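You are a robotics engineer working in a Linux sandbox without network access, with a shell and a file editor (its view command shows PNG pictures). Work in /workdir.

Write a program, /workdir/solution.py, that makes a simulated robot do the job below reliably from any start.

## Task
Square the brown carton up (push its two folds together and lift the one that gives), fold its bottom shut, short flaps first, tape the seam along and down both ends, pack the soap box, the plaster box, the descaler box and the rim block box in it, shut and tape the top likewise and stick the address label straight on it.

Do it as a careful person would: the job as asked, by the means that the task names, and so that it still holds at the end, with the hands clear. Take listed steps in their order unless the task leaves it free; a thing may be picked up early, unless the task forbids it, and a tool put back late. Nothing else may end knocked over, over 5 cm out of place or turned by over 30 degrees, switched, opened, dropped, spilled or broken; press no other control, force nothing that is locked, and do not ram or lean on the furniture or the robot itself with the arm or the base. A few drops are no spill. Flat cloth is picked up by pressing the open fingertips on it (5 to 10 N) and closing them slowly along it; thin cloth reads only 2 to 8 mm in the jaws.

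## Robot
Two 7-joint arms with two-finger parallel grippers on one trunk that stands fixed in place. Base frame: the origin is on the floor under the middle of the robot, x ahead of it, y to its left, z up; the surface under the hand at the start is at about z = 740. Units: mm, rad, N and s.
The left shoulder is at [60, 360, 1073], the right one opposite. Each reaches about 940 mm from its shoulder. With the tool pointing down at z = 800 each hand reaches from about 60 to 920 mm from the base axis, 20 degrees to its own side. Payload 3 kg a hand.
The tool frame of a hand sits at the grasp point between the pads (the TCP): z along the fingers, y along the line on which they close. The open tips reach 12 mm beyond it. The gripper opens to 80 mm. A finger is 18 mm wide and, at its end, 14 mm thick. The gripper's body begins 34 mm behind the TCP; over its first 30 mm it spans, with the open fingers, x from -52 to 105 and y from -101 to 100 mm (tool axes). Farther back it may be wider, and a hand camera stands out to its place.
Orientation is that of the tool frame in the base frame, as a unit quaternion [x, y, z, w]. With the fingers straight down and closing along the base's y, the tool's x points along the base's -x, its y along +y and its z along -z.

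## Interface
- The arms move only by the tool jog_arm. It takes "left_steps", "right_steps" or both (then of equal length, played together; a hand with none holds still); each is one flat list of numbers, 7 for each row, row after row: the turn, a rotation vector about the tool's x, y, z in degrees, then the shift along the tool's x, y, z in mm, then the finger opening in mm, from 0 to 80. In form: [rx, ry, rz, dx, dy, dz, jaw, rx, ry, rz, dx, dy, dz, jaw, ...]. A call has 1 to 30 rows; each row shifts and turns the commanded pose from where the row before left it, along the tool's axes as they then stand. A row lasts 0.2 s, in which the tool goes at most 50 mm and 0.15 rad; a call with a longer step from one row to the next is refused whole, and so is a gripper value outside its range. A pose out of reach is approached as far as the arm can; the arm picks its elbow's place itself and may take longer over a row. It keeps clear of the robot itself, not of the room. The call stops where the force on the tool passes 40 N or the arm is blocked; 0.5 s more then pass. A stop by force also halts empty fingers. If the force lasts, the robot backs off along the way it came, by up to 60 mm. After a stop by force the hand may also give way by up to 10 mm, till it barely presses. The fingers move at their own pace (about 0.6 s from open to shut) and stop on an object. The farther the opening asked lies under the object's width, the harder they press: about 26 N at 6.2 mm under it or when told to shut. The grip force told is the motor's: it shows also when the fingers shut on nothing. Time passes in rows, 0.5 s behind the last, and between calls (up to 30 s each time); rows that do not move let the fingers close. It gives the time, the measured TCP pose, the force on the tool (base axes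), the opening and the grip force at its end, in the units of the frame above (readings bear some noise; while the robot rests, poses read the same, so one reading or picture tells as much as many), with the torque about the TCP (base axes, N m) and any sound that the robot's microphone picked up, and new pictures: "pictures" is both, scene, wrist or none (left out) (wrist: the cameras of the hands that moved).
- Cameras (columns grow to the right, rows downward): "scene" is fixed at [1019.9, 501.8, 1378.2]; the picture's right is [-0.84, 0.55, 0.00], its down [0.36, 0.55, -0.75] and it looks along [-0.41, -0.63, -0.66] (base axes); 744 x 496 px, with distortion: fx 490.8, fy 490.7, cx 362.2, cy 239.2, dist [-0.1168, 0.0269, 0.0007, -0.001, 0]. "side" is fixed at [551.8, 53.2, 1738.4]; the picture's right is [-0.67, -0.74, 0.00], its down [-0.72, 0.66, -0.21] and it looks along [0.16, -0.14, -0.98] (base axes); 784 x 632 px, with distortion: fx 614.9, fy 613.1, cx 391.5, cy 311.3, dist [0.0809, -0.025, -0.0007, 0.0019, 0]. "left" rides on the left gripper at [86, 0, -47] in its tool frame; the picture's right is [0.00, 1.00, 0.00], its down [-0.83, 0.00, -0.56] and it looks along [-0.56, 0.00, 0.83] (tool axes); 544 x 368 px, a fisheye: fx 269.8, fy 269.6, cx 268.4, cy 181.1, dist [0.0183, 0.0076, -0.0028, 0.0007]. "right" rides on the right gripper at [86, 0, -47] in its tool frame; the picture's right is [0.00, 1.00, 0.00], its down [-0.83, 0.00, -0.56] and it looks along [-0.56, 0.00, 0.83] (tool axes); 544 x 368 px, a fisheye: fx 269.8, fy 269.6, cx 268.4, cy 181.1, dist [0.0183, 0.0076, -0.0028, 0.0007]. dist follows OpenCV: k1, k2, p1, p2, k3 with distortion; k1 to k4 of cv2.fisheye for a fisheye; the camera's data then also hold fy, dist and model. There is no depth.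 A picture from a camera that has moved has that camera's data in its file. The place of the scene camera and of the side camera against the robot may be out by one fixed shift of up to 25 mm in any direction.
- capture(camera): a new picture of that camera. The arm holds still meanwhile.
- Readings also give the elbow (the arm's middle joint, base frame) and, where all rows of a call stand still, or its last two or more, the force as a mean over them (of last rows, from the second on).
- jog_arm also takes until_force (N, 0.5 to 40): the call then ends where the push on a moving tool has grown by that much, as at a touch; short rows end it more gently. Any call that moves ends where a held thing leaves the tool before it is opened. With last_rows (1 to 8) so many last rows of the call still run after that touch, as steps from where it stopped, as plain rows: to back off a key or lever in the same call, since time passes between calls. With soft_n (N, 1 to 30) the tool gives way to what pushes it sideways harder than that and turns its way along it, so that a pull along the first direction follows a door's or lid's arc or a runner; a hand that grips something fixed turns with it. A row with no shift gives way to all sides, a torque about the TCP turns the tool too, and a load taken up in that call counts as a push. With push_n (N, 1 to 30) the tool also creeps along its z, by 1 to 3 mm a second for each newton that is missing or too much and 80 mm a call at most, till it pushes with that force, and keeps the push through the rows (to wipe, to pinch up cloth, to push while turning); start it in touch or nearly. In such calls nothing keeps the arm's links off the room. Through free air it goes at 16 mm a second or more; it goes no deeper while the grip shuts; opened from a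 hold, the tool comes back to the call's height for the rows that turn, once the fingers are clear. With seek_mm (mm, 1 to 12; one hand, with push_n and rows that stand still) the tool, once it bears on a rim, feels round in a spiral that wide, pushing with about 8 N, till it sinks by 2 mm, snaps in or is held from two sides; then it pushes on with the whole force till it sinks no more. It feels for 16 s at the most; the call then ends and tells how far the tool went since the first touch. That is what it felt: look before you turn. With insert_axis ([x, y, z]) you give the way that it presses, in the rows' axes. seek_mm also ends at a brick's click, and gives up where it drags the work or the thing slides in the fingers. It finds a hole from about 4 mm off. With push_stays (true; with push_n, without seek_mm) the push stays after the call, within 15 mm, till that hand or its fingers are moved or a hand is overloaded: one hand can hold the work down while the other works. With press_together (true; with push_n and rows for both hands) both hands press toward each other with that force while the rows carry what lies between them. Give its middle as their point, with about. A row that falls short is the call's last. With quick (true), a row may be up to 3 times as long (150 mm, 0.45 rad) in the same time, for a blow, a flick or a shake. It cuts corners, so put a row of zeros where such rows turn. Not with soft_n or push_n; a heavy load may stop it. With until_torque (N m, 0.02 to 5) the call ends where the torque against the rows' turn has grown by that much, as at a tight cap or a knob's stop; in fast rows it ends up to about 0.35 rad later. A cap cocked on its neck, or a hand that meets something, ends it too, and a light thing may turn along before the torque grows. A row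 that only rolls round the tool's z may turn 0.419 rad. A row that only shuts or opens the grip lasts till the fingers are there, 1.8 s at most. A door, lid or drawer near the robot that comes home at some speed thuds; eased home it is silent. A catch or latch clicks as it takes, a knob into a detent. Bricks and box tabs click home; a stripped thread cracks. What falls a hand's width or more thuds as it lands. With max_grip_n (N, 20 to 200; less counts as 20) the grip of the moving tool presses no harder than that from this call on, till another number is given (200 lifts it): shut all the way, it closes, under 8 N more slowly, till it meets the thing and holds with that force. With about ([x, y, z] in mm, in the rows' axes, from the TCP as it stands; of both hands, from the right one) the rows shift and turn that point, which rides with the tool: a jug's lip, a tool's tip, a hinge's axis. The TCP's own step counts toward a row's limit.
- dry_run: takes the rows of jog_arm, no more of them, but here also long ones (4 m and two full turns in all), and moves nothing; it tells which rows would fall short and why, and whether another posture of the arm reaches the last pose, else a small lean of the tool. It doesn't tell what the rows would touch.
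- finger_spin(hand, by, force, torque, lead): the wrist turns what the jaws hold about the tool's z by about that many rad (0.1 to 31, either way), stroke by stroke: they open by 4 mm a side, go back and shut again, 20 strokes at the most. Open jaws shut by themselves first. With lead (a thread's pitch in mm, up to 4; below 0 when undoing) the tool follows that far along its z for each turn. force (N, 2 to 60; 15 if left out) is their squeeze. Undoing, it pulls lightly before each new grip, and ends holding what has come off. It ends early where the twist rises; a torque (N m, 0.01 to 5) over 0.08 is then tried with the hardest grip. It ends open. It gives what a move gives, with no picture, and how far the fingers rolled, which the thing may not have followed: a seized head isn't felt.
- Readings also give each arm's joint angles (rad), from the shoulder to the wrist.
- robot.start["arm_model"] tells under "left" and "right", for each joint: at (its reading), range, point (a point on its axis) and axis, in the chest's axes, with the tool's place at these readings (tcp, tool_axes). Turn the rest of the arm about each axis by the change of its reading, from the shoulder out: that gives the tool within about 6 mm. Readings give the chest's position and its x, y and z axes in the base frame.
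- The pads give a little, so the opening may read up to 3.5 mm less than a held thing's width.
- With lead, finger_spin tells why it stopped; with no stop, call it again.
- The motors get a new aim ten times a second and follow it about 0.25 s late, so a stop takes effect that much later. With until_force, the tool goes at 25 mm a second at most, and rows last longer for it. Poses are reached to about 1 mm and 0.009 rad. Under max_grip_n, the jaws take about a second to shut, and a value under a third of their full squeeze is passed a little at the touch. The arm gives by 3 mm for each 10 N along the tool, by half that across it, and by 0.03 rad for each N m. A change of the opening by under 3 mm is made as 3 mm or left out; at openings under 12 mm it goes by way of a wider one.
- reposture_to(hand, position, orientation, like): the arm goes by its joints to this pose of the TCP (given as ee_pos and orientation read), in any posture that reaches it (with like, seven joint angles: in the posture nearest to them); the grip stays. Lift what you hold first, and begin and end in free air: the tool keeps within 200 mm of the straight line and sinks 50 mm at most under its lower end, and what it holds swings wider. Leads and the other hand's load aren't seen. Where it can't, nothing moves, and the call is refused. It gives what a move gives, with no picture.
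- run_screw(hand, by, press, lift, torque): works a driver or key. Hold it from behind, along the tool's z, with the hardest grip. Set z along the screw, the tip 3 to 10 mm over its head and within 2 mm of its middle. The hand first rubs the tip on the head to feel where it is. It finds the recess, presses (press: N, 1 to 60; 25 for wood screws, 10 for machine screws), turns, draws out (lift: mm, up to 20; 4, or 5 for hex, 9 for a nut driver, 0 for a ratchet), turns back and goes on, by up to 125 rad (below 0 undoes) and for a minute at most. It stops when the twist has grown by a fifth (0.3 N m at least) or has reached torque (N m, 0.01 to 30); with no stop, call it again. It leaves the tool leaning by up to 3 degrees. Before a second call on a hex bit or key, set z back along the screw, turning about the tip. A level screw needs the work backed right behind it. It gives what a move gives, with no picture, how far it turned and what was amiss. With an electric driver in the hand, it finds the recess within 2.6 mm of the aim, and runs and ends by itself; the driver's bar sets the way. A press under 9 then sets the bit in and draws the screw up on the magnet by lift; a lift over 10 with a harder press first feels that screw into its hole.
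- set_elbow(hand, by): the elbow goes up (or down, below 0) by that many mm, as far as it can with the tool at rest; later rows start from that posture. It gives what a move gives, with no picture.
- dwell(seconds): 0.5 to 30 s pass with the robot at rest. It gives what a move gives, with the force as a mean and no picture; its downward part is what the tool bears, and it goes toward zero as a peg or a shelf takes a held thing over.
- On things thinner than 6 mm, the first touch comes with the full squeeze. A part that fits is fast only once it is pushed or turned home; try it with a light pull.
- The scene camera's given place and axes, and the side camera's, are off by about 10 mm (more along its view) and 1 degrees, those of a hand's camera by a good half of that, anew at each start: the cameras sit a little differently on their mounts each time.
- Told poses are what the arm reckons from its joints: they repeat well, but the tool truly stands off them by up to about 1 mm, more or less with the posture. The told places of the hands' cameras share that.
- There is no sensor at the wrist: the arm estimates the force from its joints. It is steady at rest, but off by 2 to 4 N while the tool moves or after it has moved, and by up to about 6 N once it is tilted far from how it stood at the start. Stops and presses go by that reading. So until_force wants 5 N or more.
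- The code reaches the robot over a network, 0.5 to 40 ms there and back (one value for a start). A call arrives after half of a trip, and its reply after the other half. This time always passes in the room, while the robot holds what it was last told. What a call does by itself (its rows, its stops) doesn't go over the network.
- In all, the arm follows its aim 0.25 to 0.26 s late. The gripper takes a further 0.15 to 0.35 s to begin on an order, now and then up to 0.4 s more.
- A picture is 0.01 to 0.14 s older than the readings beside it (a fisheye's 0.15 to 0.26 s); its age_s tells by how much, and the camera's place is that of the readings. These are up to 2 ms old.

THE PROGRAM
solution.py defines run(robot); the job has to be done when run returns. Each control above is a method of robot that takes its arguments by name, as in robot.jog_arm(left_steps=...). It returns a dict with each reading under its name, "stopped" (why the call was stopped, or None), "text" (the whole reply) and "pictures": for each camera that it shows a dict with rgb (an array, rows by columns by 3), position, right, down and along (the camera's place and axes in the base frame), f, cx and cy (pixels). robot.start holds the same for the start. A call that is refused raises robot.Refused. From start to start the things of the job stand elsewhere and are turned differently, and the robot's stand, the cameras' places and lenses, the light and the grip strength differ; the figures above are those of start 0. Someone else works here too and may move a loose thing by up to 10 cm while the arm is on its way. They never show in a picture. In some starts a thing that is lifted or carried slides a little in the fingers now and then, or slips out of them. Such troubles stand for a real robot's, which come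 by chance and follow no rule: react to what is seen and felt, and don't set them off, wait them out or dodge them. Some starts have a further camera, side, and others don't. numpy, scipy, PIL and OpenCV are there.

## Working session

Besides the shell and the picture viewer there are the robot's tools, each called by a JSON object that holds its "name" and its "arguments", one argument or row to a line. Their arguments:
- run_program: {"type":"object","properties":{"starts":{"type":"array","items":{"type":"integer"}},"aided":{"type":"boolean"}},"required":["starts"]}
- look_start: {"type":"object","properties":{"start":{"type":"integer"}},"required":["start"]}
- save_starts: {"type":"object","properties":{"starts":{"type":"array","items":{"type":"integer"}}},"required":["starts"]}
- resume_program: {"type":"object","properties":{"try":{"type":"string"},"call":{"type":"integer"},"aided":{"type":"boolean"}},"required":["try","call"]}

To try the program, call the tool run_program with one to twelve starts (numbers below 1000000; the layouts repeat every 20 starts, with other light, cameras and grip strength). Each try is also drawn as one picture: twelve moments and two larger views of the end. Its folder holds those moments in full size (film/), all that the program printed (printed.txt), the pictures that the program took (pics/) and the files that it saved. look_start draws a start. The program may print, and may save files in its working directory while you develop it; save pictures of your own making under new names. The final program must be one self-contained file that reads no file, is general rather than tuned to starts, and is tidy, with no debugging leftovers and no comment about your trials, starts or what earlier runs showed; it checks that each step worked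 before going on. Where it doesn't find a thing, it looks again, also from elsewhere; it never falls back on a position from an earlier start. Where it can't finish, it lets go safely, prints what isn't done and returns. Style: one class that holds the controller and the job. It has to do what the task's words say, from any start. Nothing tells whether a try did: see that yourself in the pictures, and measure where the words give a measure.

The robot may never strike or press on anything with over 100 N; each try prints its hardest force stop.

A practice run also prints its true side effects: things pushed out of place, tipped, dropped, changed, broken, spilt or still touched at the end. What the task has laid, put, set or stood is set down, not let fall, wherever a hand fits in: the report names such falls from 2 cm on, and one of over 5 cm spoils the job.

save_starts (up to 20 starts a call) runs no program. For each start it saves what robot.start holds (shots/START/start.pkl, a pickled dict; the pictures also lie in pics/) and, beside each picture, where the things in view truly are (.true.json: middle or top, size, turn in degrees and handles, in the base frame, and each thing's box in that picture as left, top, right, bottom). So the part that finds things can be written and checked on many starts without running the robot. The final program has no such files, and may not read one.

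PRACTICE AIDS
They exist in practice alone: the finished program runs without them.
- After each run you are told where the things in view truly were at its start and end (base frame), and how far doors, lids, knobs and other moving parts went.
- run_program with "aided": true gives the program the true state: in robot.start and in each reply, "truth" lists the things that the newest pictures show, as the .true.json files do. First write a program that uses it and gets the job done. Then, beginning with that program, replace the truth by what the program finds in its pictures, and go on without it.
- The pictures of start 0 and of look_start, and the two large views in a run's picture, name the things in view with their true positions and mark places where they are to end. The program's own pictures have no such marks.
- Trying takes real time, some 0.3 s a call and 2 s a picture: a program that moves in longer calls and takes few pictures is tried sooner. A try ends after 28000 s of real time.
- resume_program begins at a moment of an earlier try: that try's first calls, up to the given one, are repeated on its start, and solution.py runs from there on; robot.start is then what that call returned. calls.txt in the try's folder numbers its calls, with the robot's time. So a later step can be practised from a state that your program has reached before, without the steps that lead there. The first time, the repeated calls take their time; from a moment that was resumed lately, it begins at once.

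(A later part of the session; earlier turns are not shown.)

```bash
cd /workdir; ls runs | tail -12; grep -E "GUN|creep|contrast|NOTE tap" runs/119_start303/log.txt | cut -c1-200 | head -80
```

```text
116_start104
116_start300
116_start303
116_start305
116_start306
117_start303
118_start303
119_start101
119_start202
119_start300
119_start303
119_start305
   GUN aim 140,95,80 believed 139,-1,95 true 139,1,96 tilt 80 w 22.1 carton  
   GUN aim 160,-44,100 believed 158,0,-44 true 156,-0,-46 tilt 101 w 22.1 carton -7 
   GUN aim 156,-44,98 believed 155,-1,-44 true 152,-0,-46 tilt 100 w 22.1 carton -6 heard: rip
  NOTE tap 126.0 -44.0 22.1 heard: rip
   GUN aim 156,-29,98 believed 155,0,-28 true 153,1,-31 tilt 99 w 22.1 carton -6 heard: rip
  NOTE tap 123.0 -29.0 22.1 heard: rip
   GUN aim 156,-10,98 believed 156,0,-8 true 153,1,-11 tilt 99 w 22.1 carton -6 heard: rip
  NOTE tap 126.0 -10.0 22.1 heard: rip
  NOTE creep 3.7 3.5
   GUN aim -124,0,44 believed -123,-0,1 true -110,-0,14 tilt 39 w 23.8 carton -5  rip heard: rip, rip
   GUN aim -156,-8,27 believed -155,0,-8 true -161,-1,-14 tilt 30 w 22.4 carton -4 heard: rip
  NOTE tap -126.0 -8.0 22.4 heard: rip
   GUN aim -156,-27,27 believed -155,-1,-27 true -162,-1,-35 tilt 31 w 22.6 carton -3 heard: rip
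  NOTE tap -123.0 -27.0 22.6 heard: rip
  NOTE tap -108.0 -42.0 23.7
   GUN aim -122,-36,27 believed -122,1,-36 true -135,-1,-51 tilt 34 w 23.7 carton 4 
   GUN aim -122,-36,35 believed -122,0,-36 true -137,-1,-49 tilt 41 w 23.7 carton 4 
   GUN aim -122,-36,45 believed -121,1,-36 true -137,-1,-45 tilt 51 w 23.5 carton 4 
   GUN aim -122,-36,55 believed -124,-0,-37 true -135,-1,-41 tilt 60 w 22.9 carton 4 heard: snap
   GUN aim -190,-20,55 believed -190,0,-20 true -196,-0,-22 tilt 58 w 22.2 carton 4 
   GUN aim -120,110,80,-200 believed -120,-199,110 true -122,-201,109 tilt 81 w 22.1 carton 4 
  NOTE contrast 28.2,26.9,26.5,25.9,24.1,23.8,24.9,24.4,26.5,25.9,26.0,26.7,28.5,29.3,29.6,27.8,26.6,26.9
  NOTE contrast 90.1,89.8,91.1,87.1,92.6,88.5,87.8,92.1,90.1,78.9,44.1,10.9,2.0,0.3,1.1,1.7,0.7,1.1
  NOTE contrast 61.5,56.3,55.9,52.3,50.0,47.7,47.0,45.0,43.7,41.1,40.0,39.0,37.3,34.7
   GUN aim 140,95,80 believed 140,-0,94 true 142,1,96 tilt 80 w 22.1 carton  
   GUN aim 160,-44,100 believed 160,-1,-44 true 156,0,-46 tilt 102 w 22.1 carton -3 
  NOTE tap 111.0 -44.0 22.1
  NOTE tap 111.0 -29.0 22.1
  NOTE tap 111.0 -10.0 22.1
  NOTE creep 4.8 -0.1
   GUN aim -124,0,44 believed -121,-3,3 true -109,-1,13 tilt 39 w 23.8 carton -7 
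   GUN aim -156,-8,27 believed -156,-1,-9 true -167,-2,-24 tilt 34 w 23.2 carton -7 heard: rip
  NOTE tap -129.0 -8.0 23.2 heard: rip
   GUN aim -156,-27,27 believed -155,-1,-26 true -166,-2,-41 tilt 33 w 23.4 carton -5 heard: rip
  NOTE tap -129.0 -27.0 23.4 heard: rip
  NOTE tap -114.0 -42.0 23.8
   GUN aim -122,-36,27 believed -123,-1,-36 true -137,-1,-54 tilt 35 w 23.8 carton 4 
   GUN aim -122,-36,35 believed -122,-1,-34 true -138,-1,-50 tilt 42 w 23.8 carton 4 
   GUN aim -122,-36,45 believed -121,-1,-35 true -140,-1,-47 tilt 52 w 23.7 carton 4 heard: snap
   GUN aim -190,-20,55 believed -189,-1,-18 true -197,-1,-23 tilt 58 w 22.6 carton 4 
   GUN aim -120,110,80,-200 believed -119,-201,112 true -124,-202,109 tilt 82 w 22.1 carton 4 
  NOTE contrast 29.1,29.1,30.2,30.8,31.2,31.6,30.6,29.9,29.0,27.3,29.0,31.1,32.6,32.8,29.8,26.5,27.5,29.1
  NOTE contrast 86.2,89.7,89.5,90.7,89.7,88.8,88.8,88.0,88.1,86.7,84.1,86.0,86.4,90.2,88.0,89.9,89.9,89.5
  NOTE contrast 60.1,56.5,58.7,51.0,52.0,48.2,49.1,46.1,44.2,43.3,41.5,40.8,37.8,36.0
```

```bash
cd /workdir; cat src/f_tape.py
```

```text
    # ------------------------------------------------------------ taping

    def find_gun(self):
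        """Where the tape gun lies; if it has fallen on an edge, it is tipped flat again first."""
        views = []
        for place in ((600, -480, self.table + 270, -20, -10), (660, -560, self.table + 250, 20, -10)):
            self.move(right=looking(*place))
            views += self.look('right')
        found = []
        for (height, turn), back in product(GUN_STANCES, (0, 180)):
            model = resting_gun(self.table, height, turn)
            guess = spot(views, 'red', (128, 24), self.table + height + 11, (560, 1000, -800, -380))
            if guess is None:
                raise RuntimeError('the tape gun is not to be seen')
            place, _ = fit(model, guess - (0, 0, back), (12, 12, 8), views, GUN_COLOUR)
            found.append((judge(model, place, views, GUN_COLOUR)[0], place, model(place)[1]))
        _, place, (_, roll, axes) = max(found, key=lambda entry: entry[0])
        if axes[2, 2] < 0.5:
            way, top = -axes[:, 2], roll + 53.5 * Z
            self.stroke('right', pressing(top + 17 * way, rot(Z, place[2]) @ rot(Y, -20) @ DOWN),
                        tipping(way, top[2] - self.table))
            raise RuntimeError('the tape gun did not lie flat')
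        return place

    def holding_gun(self, position, axes, jaw=0):
        """The right hand's pose that has the tape gun here."""
        offset, turn = self.gun_hold
        return position - axes @ turn.T @ offset, axes @ turn.T, jaw

    def over_gun(self, place, up, jaw=0):
        return self.holding_gun(vec(*place[:2], self.table + GUN_HEIGHT + up), rot(Z, place[2]), jaw)

    def take_gun(self):
        """Take the tape gun by its handle, leaning so that its butt comes to rest under the camera."""
        self.gun_hold = GUN_HAND.T @ -GUN_GRASP, GUN_HAND.T
        place = self.find_gun()
        self.move(right=self.over_gun(place, 75, 60))
        self.trim('right')
        close, share = fit(resting_gun(self.table, *GUN_STANCES[0]), place, (8, 8, 3), self.look('right'), GUN_COLOUR)
        if share < 0.5 or norm((close - place) * (0.5, 1, 1)) > 6:
            raise RuntimeError('the tape gun is no longer there')
        self.move(right=[self.over_gun(place, 45, 44), self.over_gun(place, 0, 44)], step=15, max_grip_n=200)
        if self.gun_place is None:
            self.gun_place = place
        if not self.shut('right', 23, 200):
            raise RuntimeError('the tape gun is not between the fingers')
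        self.move(right=self.over_gun(place, 150), step=15)
        self.move(right=(vec(690, -520, self.table + 270),), step=15)
        gun_truth(self)

    def rolling(self, x, z, tilt, side=0):
        """The right hand's pose that has the gun's roller here on the carton, its handle raised by tilt."""
        centre, along, left = self.place()
        axes = frame(-left, cos(tilt) * along - sin(tilt) * Z)
        return self.holding_gun(centre + x * along + side * left + z * Z - axes @ ROLLER, axes)

    def roller(self):
        """Where the gun's roller is: along the carton, to its left and over its rim."""
        (position, axes, _), (offset, turn) = self.pose('right'), self.gun_hold
        return (position + axes @ (offset + turn @ ROLLER) - self.place()[0]) @ rot(Z, self.carton[2])

    def roll(self, *path, step=4):
        """Take the roller through these places, and tell what was heard meanwhile."""
        self.heard = []
        self.move(right=[self.rolling(*point) for point in path], step=step, turn=3 if step < 10 else 5)
        return ' '.join(self.heard)

    def measure_gun(self):
        """Hold the gun over the seam and see from the near end how it lies in the fingers."""
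        def held(p):
            axes = tool_axes @ turn @ from_rotvec(np.radians(p[3:]))
            return position + axes @ (turn.T @ offset + p[:3]), axes

        centre, along, left = self.place()
        self.roll((100, 110, 80, -130), (140, 95, 80), step=25)
        self.move((centre - 110 * along + 190 * Z, rot(left, -50) @ frame(-Z, -along), 80))
        views = self.look('left')
        (position, tool_axes, _), (offset, turn) = self.pose('right'), self.gun_hold
        found, share = fit(lambda p: gun_parts(*held(p)), np.zeros(6), (12, 1, 6, 1, 7, 2), views, GUN_COLOUR)
        if share < 0.5:
            raise RuntimeError('the tape gun is not in the hand as it should be')
        origin, axes = held(found)
        self.gun_hold = tool_axes.T @ (origin - position), tool_axes.T @ axes
        gun_truth(self)
        return views

    def bear_down(self, idle):
        """Press the left fingers on the flaps until these are shut and the carton cannot slide."""
        for _ in range(3):
            position, axes, _ = self.pose('left')
            high = (position + axes @ vec(9, 0, TIP))[2] - self.rim - 2.2
            force = self.force('left')[2] - idle
            deeper = max(1.3 * high, (22 - force) / 2)
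            if deeper < 1 or force > 27:
                return
            self.move(moved(self.aim['left'], -min(deeper, 6) * Z), step=3)

    def hold_flaps(self, views):
        """Press both long flaps shut with a left finger on each, and so drag the carton in reach of the gun."""
        def pose(shift, up, jaw, lean=15):
            centre, along, left = self.place()
            return touching(centre - 70 * along + shift * left + up * Z, rot(left, -lean) @ frame(-Z, -along), jaw, 9)

        self.move(pose(0, 130, 80))
        self.trim('left')
        self.locate(views + self.look('left'), 12, (12, 0, 12, 0))
        idle = self.force('left')[2]
        self.move([pose(*point) for point in riding_flaps(WIDTH / 2, self.carton[[4, 6]], -3)], step=8)
        self.bear_down(idle)
        self.carton[4:] = 90
        way = self.misplacement()[0]
        way = way * (abs(way) > 12) * self.place()[1]
        self.move(moved(self.aim['left'], way), step=3)
        self.carton[:2] += way[:2] / 2
        self.locate(self.look('left'), 8 + norm(way) / 2, (3, 0, 3, 0), 0.2)
        position, axes, jaw = self.aim['left']
        tips, tilted = position + axes @ vec(9, 0, TIP), rot(axes[:, 1], -15) @ axes
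        self.move(touching(tips, tilted, jaw, 9), turn=3)

    def tap_wall(self, end, heights, tilt):
        """Tap the roller on an end wall at these heights, each time just deep enough to pull tape off the roll.

        Slow or deep pressing would only make the gun give way in the fingers, or slide the carton.
        """
        start = 129
        for z in heights:
            for x in range(start, max(start - 19, 104), -3):
                self.roll((156 * end, z, tilt), step=10)
                if 'rip' in self.roll((x * end, z, tilt), (156 * end, z, tilt), step=49):
                    start = x + 3
                    break
            self.note('tap', end * x, z, self.pose('right')[2], *self.heard)

    def start_tape(self):
        self.roll((160, 60, 90), (160, -44, 100), step=25)
        self.trim('right')
        self.tap_wall(1, (-44, -29, -10), 98)

    def end_tape(self):
        """Take the tape down the near wall, and tilt the blade into it."""
        self.roll((-135, 25, 40), (-156, 25, 34), step=10)
        self.tap_wall(-1, (-8, -27, -42), 27)
        self.roll((-140, -36, 27), (-122, -36, 27))
        for tilt in (35, 45, 55):
            if 'snap' in self.roll((-122, -36, tilt)):
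                break
        self.roll((-160, -40, 50), (-190, -20, 55), step=8)

    def feel_top(self, x, tilt):
        """Let the roller down on the seam, and allow for how far the gun has crept out of the fingers."""
        self.roll((150, 45, 90), (x, 45, tilt), step=10)
        idle = self.force('right')[2]
        self.move(right=self.rolling(x, 0, tilt), step=2, until_force=8)
        self.wait('right', 2)
        pressing = self.force('right')[2] - idle
        creep = self.pose('right')[0][2] + pressing / 2.5 - self.rolling(x, BOARD + 12, tilt)[0][2]
        self.note('creep', creep, pressing)
        offset, turn = self.gun_hold
        self.gun_hold = offset + creep * turn[:, 0], turn

    def tape_seam(self):
        """Lay tape up the far end, along the seam and down the near end, and cut it."""
        def holder(x, y, up):
            return touching(centre + x * along + y * left + up * Z, rot(along, -45) @ frame(-Z, left), 80, 9)

        self.hold_flaps(self.measure_gun())
        centre, along, left = self.place()
        self.start_tape()
        self.feel_top(107, 80)
        self.roll((107, 9, 80), (-5, 8, 80), step=6)

        # The flaps are held by tape now, so the left hand makes way and only keeps the carton still.
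        self.move(moved(self.aim['left'], 25 * Z), step=5)
        self.move([moved(self.aim['left'], 35 * Z - 40 * along + 30 * left),
                   (centre - 120 * along + 170 * left + 90 * Z, rot(along, -30) @ frame(-Z, left - along), 80),
                   holder(-30, 80, 45), holder(-30, 48, 15)])
        self.trim('left')
        idle = self.force('left')[2]
        self.move(holder(-30, 48, -5), step=3)
        self.bear_down(idle)
        self.roll((-60, 4, 62), (-112, -2, 46), (-124, 0, 44), step=6)
        self.end_tape()
        self.taped = True
        self.move(moved(self.aim['left'], 80 * Z))
        gun_truth(self)

    def return_gun(self):
        place, (x, side, _) = self.gun_place, self.roller()
        if side > -150:
            self.roll((1.05 * x, 95, 75, side - 30), (np.clip(x, -120, 100), 110, 80, -200), step=25)
        self.move(right=[(vec(690, -520, self.table + 310), *self.over_gun(place, 0)[1:]),
                         self.over_gun(place, 100), self.over_gun(place, 25)], step=25, turn=5)
        self.move(right=self.over_gun(place, 0), step=4)
        self.wait('right', 3, 44)
        self.gun_place = None
        self.move(right=self.over_gun(place, 150, 44), step=25)
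        self.rest(*HANDS)

    def bare_length(self, views):
        """How much of the tape's way, along the seam and down both ends, has the hue of the card beside it."""
        centre, along, left = self.place()
        ways = [(end * along, centre + end * (LENGTH / 2 + BOARD) * along - np.outer(range(12, 48, 2), Z))
                for end in (1, -1)] + [(Z, centre + BOARD * Z + np.outer(range(-108, 109, 2), along))]
        across = np.outer((-14, -10, -6, 6, 10, 14, -52, -46, -40, 40, 46, 52), left)
        bare = 0
        for normal, points in ways:
            contrast = np.zeros(len(points))
            for view in views:
                pixels = project(view, points[:, None] + across)
                hues = lookup(view.colours, pixels)[..., :2]
                change = np.linalg.norm(np.median(hues[:, :6], axis=1) - np.median(hues[:, 6:], axis=1), axis=1)
                shown = lookup(view.free, pixels).all(axis=1) & ((view.origin - points) @ normal > 0)
                contrast = np.maximum(contrast, shown * change)
            self.note('contrast', 100 * contrast[::1 if len(points) < 30 else 8])
            bare += 2 * int((contrast < 0.07).sum())
        return bare

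    def check_tape(self):
        centre, along, left = self.place()
        self.move((centre - 150 * along + 20 * left + 90 * Z, rot(left, -10) @ frame(-Z, -along), 80))
        views = self.look('left')
        self.rest('left')
        self.locate(views, 20, (0, 0, 0, 0), 0.2)
        centre, along, left = self.place()
        beside = centre + 60 * along - 200 * left + 150 * Z, frame(-Z, -left), 80
        beyond = centre + 150 * along - 50 * left + 80 * Z, rot(along, 20) @ frame(-Z, along - 0.6 * left), 80
        self.move(right=[beside, beyond])
        views += self.look('right')
        self.move(right=beside)
        self.rest('right')
        self.locate(views, 15, (0, 0, 0, 0))
        self.taped = self.bare_length(views) <= 4
        if not self.taped:
            raise RuntimeError('the tape does not cover the seam and both ends')

    def tape(self):
        if not self.taped:
            self.straighten()
            self.take_gun()
            self.tape_seam()
            self.return_gun()
        self.check_tape()

    def tidy_gun(self):
        """Put the tape gun back in its place if it slipped from the fingers on its way there."""
        if self.gun_place is not None:
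            self.take_gun()
            self.return_gun()

    # ------------------------------------------------------------ turning the carton over

    def quarter_turn(self, start, heading, end, last_heading, leans):
        """Take the carton between the hands at start, tip it away from the robot and set it down at end."""
        def clamp(point, axes, depth):
            along, left, _ = axes.T
            return [touching(point + side * (88.5 - depth) * left,
                             frame(sin(lean) * along - side * cos(lean) * left, -along), 50, 9 if lean else 0)
                    for side, lean in zip((1, -1), leans)]

        def carried(part):
            point = start + part * (end - start)
            point[2] = self.table + 16 + (vec(start[2], end[2]) - self.table) @ (cos(90 * part), sin(90 * part))
            return clamp(point, rot(Z, heading + part * (last_heading - heading)) @ rot(Y, 90 * part), 5)

        first, last = rot(Z, heading), rot(Z, last_heading) @ rot(Y, 90)
        if self.aim['left'][1][2, 2] < -0.9:
            self.move_both([clamp(start + 120 * Z, first, -70), clamp(start + 20 * Z, first, -30)], step=25)
        self.move(*clamp(start, first, -12), step=25)
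        self.trim(*HANDS)
        self.move(*clamp(start, first, 5), step=3)
        self.note('clamp', (self.force('left') - self.force('right')) @ first[:, 1])
        if (self.force('left') - self.force('right')) @ first[:, 1] < 8:
            raise RuntimeError('the carton is not between the hands')
        self.move_both([carried(part) for part in np.linspace(0, 1, 10)], step=20, turn=6)
        self.move(*clamp(end, last, 5), step=4)
        self.move(*clamp(end, last, -25), step=6)

    def turn_over(self):
        """Stand the carton on its taped bottom, by two quarter turns."""
        centre, along, _ = self.place()
        table = self.table
        self.quarter_turn(vec(*centre[:2], table + 143) - 50 * along, self.carton[2], vec(645, -165, table + 173.5), 0,
                          (20, 0))
        goal, heading = vec(636, -146, table + 85), -19
        self.quarter_turn(vec(606.5, -165, table + 150), 0, goal + 26.5 * rot(Z, heading) @ X, heading, (20, 10))
        out = rot(Z, heading) @ Y
        self.move(moved(self.aim['left'], 35 * out + 180 * Z), moved(self.aim['right'], -35 * out + 180 * Z))
        self.rim, self.lower_flaps = table + HEIGHT + 1, 90
        self.carton = vec(*goal[:2], heading, 90, 0, 0, 0, 0)
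        self.rest(*HANDS)
        self.review()
        if self.carton[4:].max() > 25:
            raise RuntimeError('the carton does not stand open')
```

```bash
cd /workdir; for s in 305 300 101 202; do echo == $s; grep -E "GUN|creep|contrast|NOTE tap" runs/119_start$s/log.txt | cut -c1-200 | head -60; done
```

```text
== 305
   GUN aim 140,95,80 believed 140,-2,95 true 141,-0,96 tilt 80 w 22.0 carton  
   GUN aim 160,-44,100 believed 160,-1,-43 true 157,-2,-43 tilt 101 w 22.0 carton -4 
   GUN aim 156,-44,98 believed 155,-1,-44 true 153,-3,-45 tilt 99 w 22.0 carton -4 heard: rip
  NOTE tap 129.0 -44.0 22.0 heard: rip
   GUN aim 156,-29,98 believed 156,-1,-29 true 155,-2,-31 tilt 99 w 22.0 carton -3 heard: rip
  NOTE tap 126.0 -29.0 22.0 heard: rip
   GUN aim 156,-10,98 believed 155,-0,-10 true 154,-2,-12 tilt 99 w 22.0 carton -3 heard: rip
  NOTE tap 129.0 -10.0 22.0 heard: rip
  NOTE creep 2.5 4.7
   GUN aim -124,0,44 believed -122,-1,3 true -112,-1,13 tilt 39 w 23.6 carton -3  rip heard: rip, rip
   GUN aim -156,-8,27 believed -156,0,-8 true -162,-1,-14 tilt 30 w 22.4 carton -2 heard: rip
  NOTE tap -123.0 -8.0 22.4 heard: rip
   GUN aim -156,-27,27 believed -155,1,-27 true -164,-1,-36 tilt 31 w 22.8 carton 1 heard: rip
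  NOTE tap -117.0 -27.0 22.8 heard: rip
  NOTE tap -105.0 -42.0 23.4
   GUN aim -122,-36,27 believed -122,1,-35 true -134,-1,-48 tilt 33 w 23.4 carton 10 
   GUN aim -122,-36,35 believed -120,1,-35 true -134,-1,-47 tilt 40 w 23.4 carton 10 
   GUN aim -122,-36,45 believed -120,0,-35 true -135,-1,-43 tilt 50 w 23.3 carton 10 
   GUN aim -122,-36,55 believed -121,0,-35 true -129,-2,-38 tilt 58 w 22.7 carton 10 
   GUN aim -190,-20,55 believed -189,1,-20 true -197,-1,-23 tilt 58 w 22.4 carton 10 
   GUN aim -120,110,80,-200 believed -121,-199,111 true -124,-201,111 tilt 81 w 22.0 carton 10 heard: snap
  NOTE contrast 28.6,25.4,29.7,30.4,24.6,30.2,30.8,26.2,27.5,26.9,27.1,29.0,28.0,25.7,28.5,26.2,21.6,24.5
  NOTE contrast 89.1,86.8,88.0,90.5,88.8,89.1,89.6,88.6,87.5,87.2,87.7,82.0,53.3,17.6,2.0,0.5,0.4,0.1
  NOTE contrast 61.1,58.4,55.1,52.3,49.8,49.1,46.7,44.9,43.9,41.0,38.9,37.5,35.9,35.1
   GUN aim 140,95,80 believed 142,1,95 true 141,3,98 tilt 80 w 22.0 carton  
   GUN aim 160,-44,100 believed 161,-0,-44 true 156,-1,-43 tilt 102 w 22.0 carton -2 
   GUN aim 156,-44,98 believed 157,0,-45 true 153,-2,-44 tilt 100 w 22.0 carton -2 heard: rip
  NOTE tap 126.0 -44.0 22.0 heard: rip
   GUN aim 156,-29,98 believed 157,1,-27 true 155,-1,-28 tilt 99 w 22.0 carton -1 heard: rip
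  NOTE tap 123.0 -29.0 22.0 heard: rip
   GUN aim 156,-10,98 believed 157,1,-9 true 154,-1,-10 tilt 99 w 22.0 carton -1 heard: rip
  NOTE tap 126.0 -10.0 22.0 heard: rip
  NOTE creep 2.3 4.7
   GUN aim -124,0,44 believed -121,-1,2 true -110,-3,13 tilt 39 w 23.9 carton -1  rip heard: rip, rip
   GUN aim -156,-8,27 believed -155,-1,-9 true -162,-3,-15 tilt 30 w 22.4 carton 1 heard: rip
  NOTE tap -123.0 -8.0 22.4 heard: rip
   GUN aim -156,-27,27 believed -155,-1,-29 true -163,-3,-36 tilt 31 w 22.7 carton 3 heard: rip
  NOTE tap -117.0 -27.0 22.7 heard: rip
  NOTE tap -105.0 -42.0 23.9
   GUN aim -122,-36,27 believed -122,-0,-37 true -137,-3,-54 tilt 34 w 23.9 carton 9 
   GUN aim -122,-36,35 believed -121,0,-36 true -138,-3,-51 tilt 42 w 23.9 carton 9 
   GUN aim -122,-36,45 believed -120,-1,-36 true -138,-3,-48 tilt 51 w 23.6 carton 9 
   GUN aim -122,-36,55 believed -121,1,-36 true -134,-3,-42 tilt 59 w 22.9 carton 9 heard: snap
   GUN aim -190,-20,55 believed -188,-0,-21 true -196,-2,-24 tilt 58 w 22.4 carton 9 
   GUN aim -120,110,80,-200 believed -118,-201,109 true -122,-202,108 tilt 81 w 22.0 carton 9 
  NOTE contrast 37.7,40.3,40.9,35.8,34.8,33.0,27.5,31.1,28.3,25.7,24.6,28.5,34.0,26.1,26.9,30.1,25.0,24.5
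  NOTE contrast 85.4,86.6,86.4,86.4,88.5,87.8,87.1,86.7,85.7,88.0,88.7,79.6,46.3,13.6,1.6,0.1,0.8,0.2
  NOTE contrast 61.0,57.1,54.9,53.4,50.8,49.7,48.3,45.4,44.2,42.4,40.0,38.0,34.8,34.0
== 300
   GUN aim 140,95,80 believed 141,0,95 true 141,1,96 tilt 80 w 22.0 carton  
   GUN aim 160,-44,100 believed 160,0,-45 true 163,-1,-47 tilt 100 w 22.0 carton -6 
   GUN aim 156,-44,98 believed 156,1,-42 true 158,1,-44 tilt 98 w 22.0 carton -5 heard: rip
  NOTE tap 120.0 -44.0 22.0 heard: rip
   GUN aim 156,-29,98 believed 156,1,-28 true 158,1,-30 tilt 98 w 22.0 carton -5 heard: rip
  NOTE tap 120.0 -29.0 22.0 heard: rip
   GUN aim 156,-10,98 believed 157,1,-9 true 157,1,-10 tilt 98 w 22.0 carton -5 heard: rip
  NOTE tap 123.0 -10.0 22.0 heard: rip
  NOTE creep 2.1 5.0
   GUN aim -124,0,44 believed -119,-1,5 true -111,-2,13 tilt 39 w 22.7 carton -5  rip heard: rip, rip
   GUN aim -156,-8,27 believed -156,-1,-9 true -156,-3,-6 tilt 27 w 22.0 carton -1 heard: rip
  NOTE tap -129.0 -8.0 22.0 heard: rip
   GUN aim -156,-27,27 believed -156,-1,-28 true -156,-4,-25 tilt 27 w 22.0 carton -0 heard: rip
  NOTE tap -126.0 -27.0 22.0 heard: rip
   GUN aim -156,-42,27 believed -156,-1,-43 true -158,-4,-43 tilt 27 w 22.0 carton 1 heard: rip
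  NOTE tap -126.0 -42.0 22.0 heard: rip
   GUN aim -122,-36,27 believed -127,-1,-41 true -133,-3,-46 tilt 31 w 22.7 carton 1 heard: rip
   GUN aim -122,-36,35 believed -127,-1,-40 true -133,-4,-43 tilt 39 w 22.7 carton 1 
   GUN aim -122,-36,45 believed -126,-2,-39 true -132,-4,-42 tilt 48 w 22.7 carton 1 heard: snap
   GUN aim -190,-20,55 believed -190,-1,-21 true -196,-4,-22 tilt 57 w 22.5 carton 1 
   GUN aim -120,110,80,-200 believed -119,-202,110 true -118,-203,110 tilt 80 w 22.1 carton 1 
  NOTE contrast 23.2,21.9,21.8,22.4,22.2,21.7,20.8,20.7,20.3,20.6,20.9,20.7,21.3,22.8,23.1,19.2,19.4,21.4
  NOTE contrast 89.0,89.4,90.2,90.7,87.7,88.0,88.7,89.6,91.4,89.1,89.5,89.3,87.9,89.4,91.3,90.3,91.2,91.0
  NOTE contrast 57.1,55.1,53.2,52.2,51.6,50.2,49.0,48.2,46.7,44.3,42.2,39.5,38.6,37.6
== 101
   GUN aim 140,95,80 believed 141,2,95 true 142,1,99 tilt 80 w 22.1 carton  
   GUN aim 160,-44,100 believed 159,1,-44 true 159,0,-44 tilt 101 w 22.1 carton -3 
   GUN aim 156,-44,98 believed 157,-0,-43 true 158,1,-44 tilt 98 w 22.1 carton -3 heard: rip
  NOTE tap 126.0 -44.0 22.1 heard: rip
   GUN aim 156,-29,98 believed 157,-1,-28 true 156,-0,-27 tilt 99 w 22.1 carton -2 heard: rip
  NOTE tap 123.0 -29.0 22.1 heard: rip
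   GUN aim 156,-10,98 believed 156,1,-9 true 156,1,-10 tilt 99 w 22.1 carton -2 heard: rip
  NOTE tap 126.0 -10.0 22.1 heard: rip
  NOTE creep 1.3 4.8
   GUN aim -124,0,44 believed -121,-0,4 true -112,-0,13 tilt 39 w 23.1 carton -2  rip heard: rip, rip
   GUN aim -156,-8,27 believed -156,-1,-9 true -158,-1,-10 tilt 28 w 22.1 carton -0 heard: rip
  NOTE tap -126.0 -8.0 22.1 heard: rip
   GUN aim -156,-27,27 believed -156,-2,-28 true -159,-2,-29 tilt 28 w 22.1 carton 1 heard: rip
  NOTE tap -123.0 -27.0 22.1 heard: rip
   GUN aim -156,-42,27 believed -157,-1,-43 true -160,-1,-45 tilt 29 w 22.1 carton 1 heard: rip
  NOTE tap -120.0 -42.0 22.1 heard: rip
   GUN aim -122,-36,27 believed -127,-1,-41 true -134,-1,-46 tilt 31 w 22.4 carton 1 
   GUN aim -122,-36,35 believed -126,-1,-39 true -134,-1,-44 tilt 39 w 22.4 carton 1 
   GUN aim -122,-36,45 believed -125,-1,-38 true -132,-2,-41 tilt 49 w 22.4 carton 1 heard: snap
   GUN aim -190,-20,55 believed -190,-0,-21 true -193,-1,-21 tilt 56 w 22.1 carton 1 
   GUN aim -120,110,80,-200 believed -120,-201,109 true -121,-200,111 tilt 81 w 22.1 carton -1 
  NOTE contrast 34.1,34.7,36.8,34.5,34.4,33.2,33.1,32.3,33.9,34.9,31.7,32.4,31.9,32.8,35.1,32.9,31.6,33.3
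  NOTE contrast 87.8,87.6,85.9,84.8,86.3,85.9,86.1,85.4,84.5,85.9,86.0,86.8,87.5,86.6,86.7,86.2,85.3,83.9
  NOTE contrast 50.8,47.2,46.6,44.9,45.7,44.2,43.1,42.1,40.0,38.6,36.9,40.3,33.3,32.9
== 202
   GUN aim 140,95,80 believed 141,-1,96 true 141,3,98 tilt 80 w 22.1 carton  
   GUN aim 160,-44,100 believed 160,1,-42 true 157,2,-42 tilt 101 w 22.1 carton -4 
   GUN aim 156,-44,98 believed 156,-0,-44 true 154,0,-44 tilt 99 w 22.1 carton -4 heard: rip
  NOTE tap 129.0 -44.0 22.1 heard: rip
   GUN aim 156,-29,98 believed 156,1,-29 true 154,1,-29 tilt 99 w 22.1 carton -4 heard: rip
  NOTE tap 126.0 -29.0 22.1 heard: rip
   GUN aim 156,-10,98 believed 156,-0,-9 true 155,0,-9 tilt 99 w 22.1 carton -4 heard: rip
  NOTE tap 129.0 -10.0 22.1 heard: rip
  NOTE creep 1.7 4.9
   GUN aim -124,0,44 believed -121,-1,3 true -112,-1,13 tilt 39 w 23.7 carton -3  rip heard: rip, rip
   GUN aim -156,-8,27 believed -155,-0,-9 true -160,-1,-13 tilt 29 w 22.1 carton -2 heard: rip
  NOTE tap -126.0 -8.0 22.1 heard: rip
   GUN aim -156,-27,27 believed -156,-1,-28 true -160,-1,-32 tilt 29 w 22.3 carton 1 heard: rip
  NOTE tap -123.0 -27.0 22.3 heard: rip
   GUN aim -156,-42,27 believed -156,-1,-42 true -162,-2,-48 tilt 30 w 22.5 carton 1 heard: rip
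  NOTE tap -120.0 -42.0 22.5 heard: rip
   GUN aim -122,-36,27 believed -125,0,-38 true -134,-2,-48 tilt 33 w 23.0 carton 1 
   GUN aim -122,-36,35 believed -122,-0,-36 true -134,-2,-47 tilt 41 w 23.2 carton 1 
   GUN aim -122,-36,45 believed -121,1,-35 true -135,-1,-43 tilt 50 w 23.2 carton 1 heard: snap
   GUN aim -190,-20,55 believed -189,-1,-20 true -203,-2,-25 tilt 60 w 23.2 carton 1 
   GUN aim -120,110,80,-200 believed -117,-199,110 true -120,-200,109 tilt 81 w 22.1 carton -0 
  NOTE contrast 37.8,38.2,37.3,38.1,37.6,37.5,36.3,36.2,34.6,34.1,34.3,33.9,33.0,33.5,34.4,33.4,32.2,32.3
  NOTE contrast 88.2,87.6,87.7,89.6,88.6,87.9,88.8,89.9,88.7,89.9,89.3,90.5,89.4,89.9,92.7,92.3,88.8,88.0
  NOTE contrast 54.6,52.8,51.0,49.0,48.6,48.3,45.0,44.1,42.0,40.6,38.5,41.5,34.1,32.8
```

```bash
cd /workdir; diff src.108/f_tape.py src/f_tape.py
```

```text
116c116
<         self.locate(self.look('left'), 8 + norm(way) / 2, (3, 0, 3, 0), 0.3)
---
>         self.locate(self.look('left'), 8 + norm(way) / 2, (3, 0, 3, 0), 0.2)
120a121,134
>     def tap_wall(self, end, heights, tilt):
>         """Tap the roller on an end wall at these heights, each time just deep enough to pull tape off the roll.
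> 
>         Slow or deep pressing would only make the gun give way in the fingers, or slide the carton.
>         """
>         start = 129
>         for z in heights:
>             for x in range(start, max(start - 19, 104), -3):
>                 self.roll((156 * end, z, tilt), step=10)
>                 if 'rip' in self.roll((x * end, z, tilt), (156 * end, z, tilt), step=49):
>                     start = x + 3
>                     break
>             self.note('tap', end * x, z, self.pose('right')[2], *self.heard)
> 
122,123c136
<         """Dab the tape's end on the far wall, briskly because the gun slowly gives way in the fingers."""
<         self.roll((160, 60, 90), (160, -46, 100), step=25)
---
>         self.roll((160, 60, 90), (160, -44, 100), step=25)
125,129c138
<         self.roll((150, -46, 98), step=10)
<         for z in (-46, -37, -26, -8):
<             for depth in (117, 111):
<                 if 'rip' in self.roll(*[(x, z, 98) for x in (150, 150, depth, depth, depth, 150)], step=45):
<                     break
---
>         self.tap_wall(1, (-44, -29, -10), 98)
132,138c141,144
<         """Dab the tape down the near wall, ever deeper as the carton may give way, and tilt the blade into it."""
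<         self.roll((-135, 25, 40), (-156, 25, 34), (-156, -9, 27), step=10)
<         for x, z in ((-129, -9), (-125, -20), (-121, -30), (-117, -39), (-113, -46)):
<             self.roll((-146, z, 27), step=10)
<             if 'snap' in self.roll((x, z, 27), (x, z, 27), (-140, z, 27)) and z < -30:
<                 break
<         self.roll((-140, -42, 27), (-112, -42, 27))
---
>         """Take the tape down the near wall, and tilt the blade into it."""
>         self.roll((-135, 25, 40), (-156, 25, 34), step=10)
>         self.tap_wall(-1, (-8, -27, -42), 27)
>         self.roll((-140, -36, 27), (-122, -36, 27))
140c146
<             if 'snap' in self.roll((-112, -42, tilt)):
---
>             if 'snap' in self.roll((-122, -36, tilt)):
218,219c224,228
<         self.move(right=[(centre + 60 * along - 200 * left + 150 * Z, frame(-Z, -left), 80),
<                          (centre + 130 * along - 90 * left + 110 * Z, rot(along, 10) @ frame(-Z, along - left), 80)])
---
>         self.locate(views, 20, (0, 0, 0, 0), 0.2)
>         centre, along, left = self.place()
>         beside = centre + 60 * along - 200 * left + 150 * Z, frame(-Z, -left), 80
>         beyond = centre + 150 * along - 50 * left + 80 * Z, rot(along, 20) @ frame(-Z, along - 0.6 * left), 80
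>         self.move(right=[beside, beyond])
221c230
<         self.move(right=(centre + 60 * along - 200 * left + 150 * Z, frame(-Z, -left), 80))
---
>         self.move(right=beside)
```

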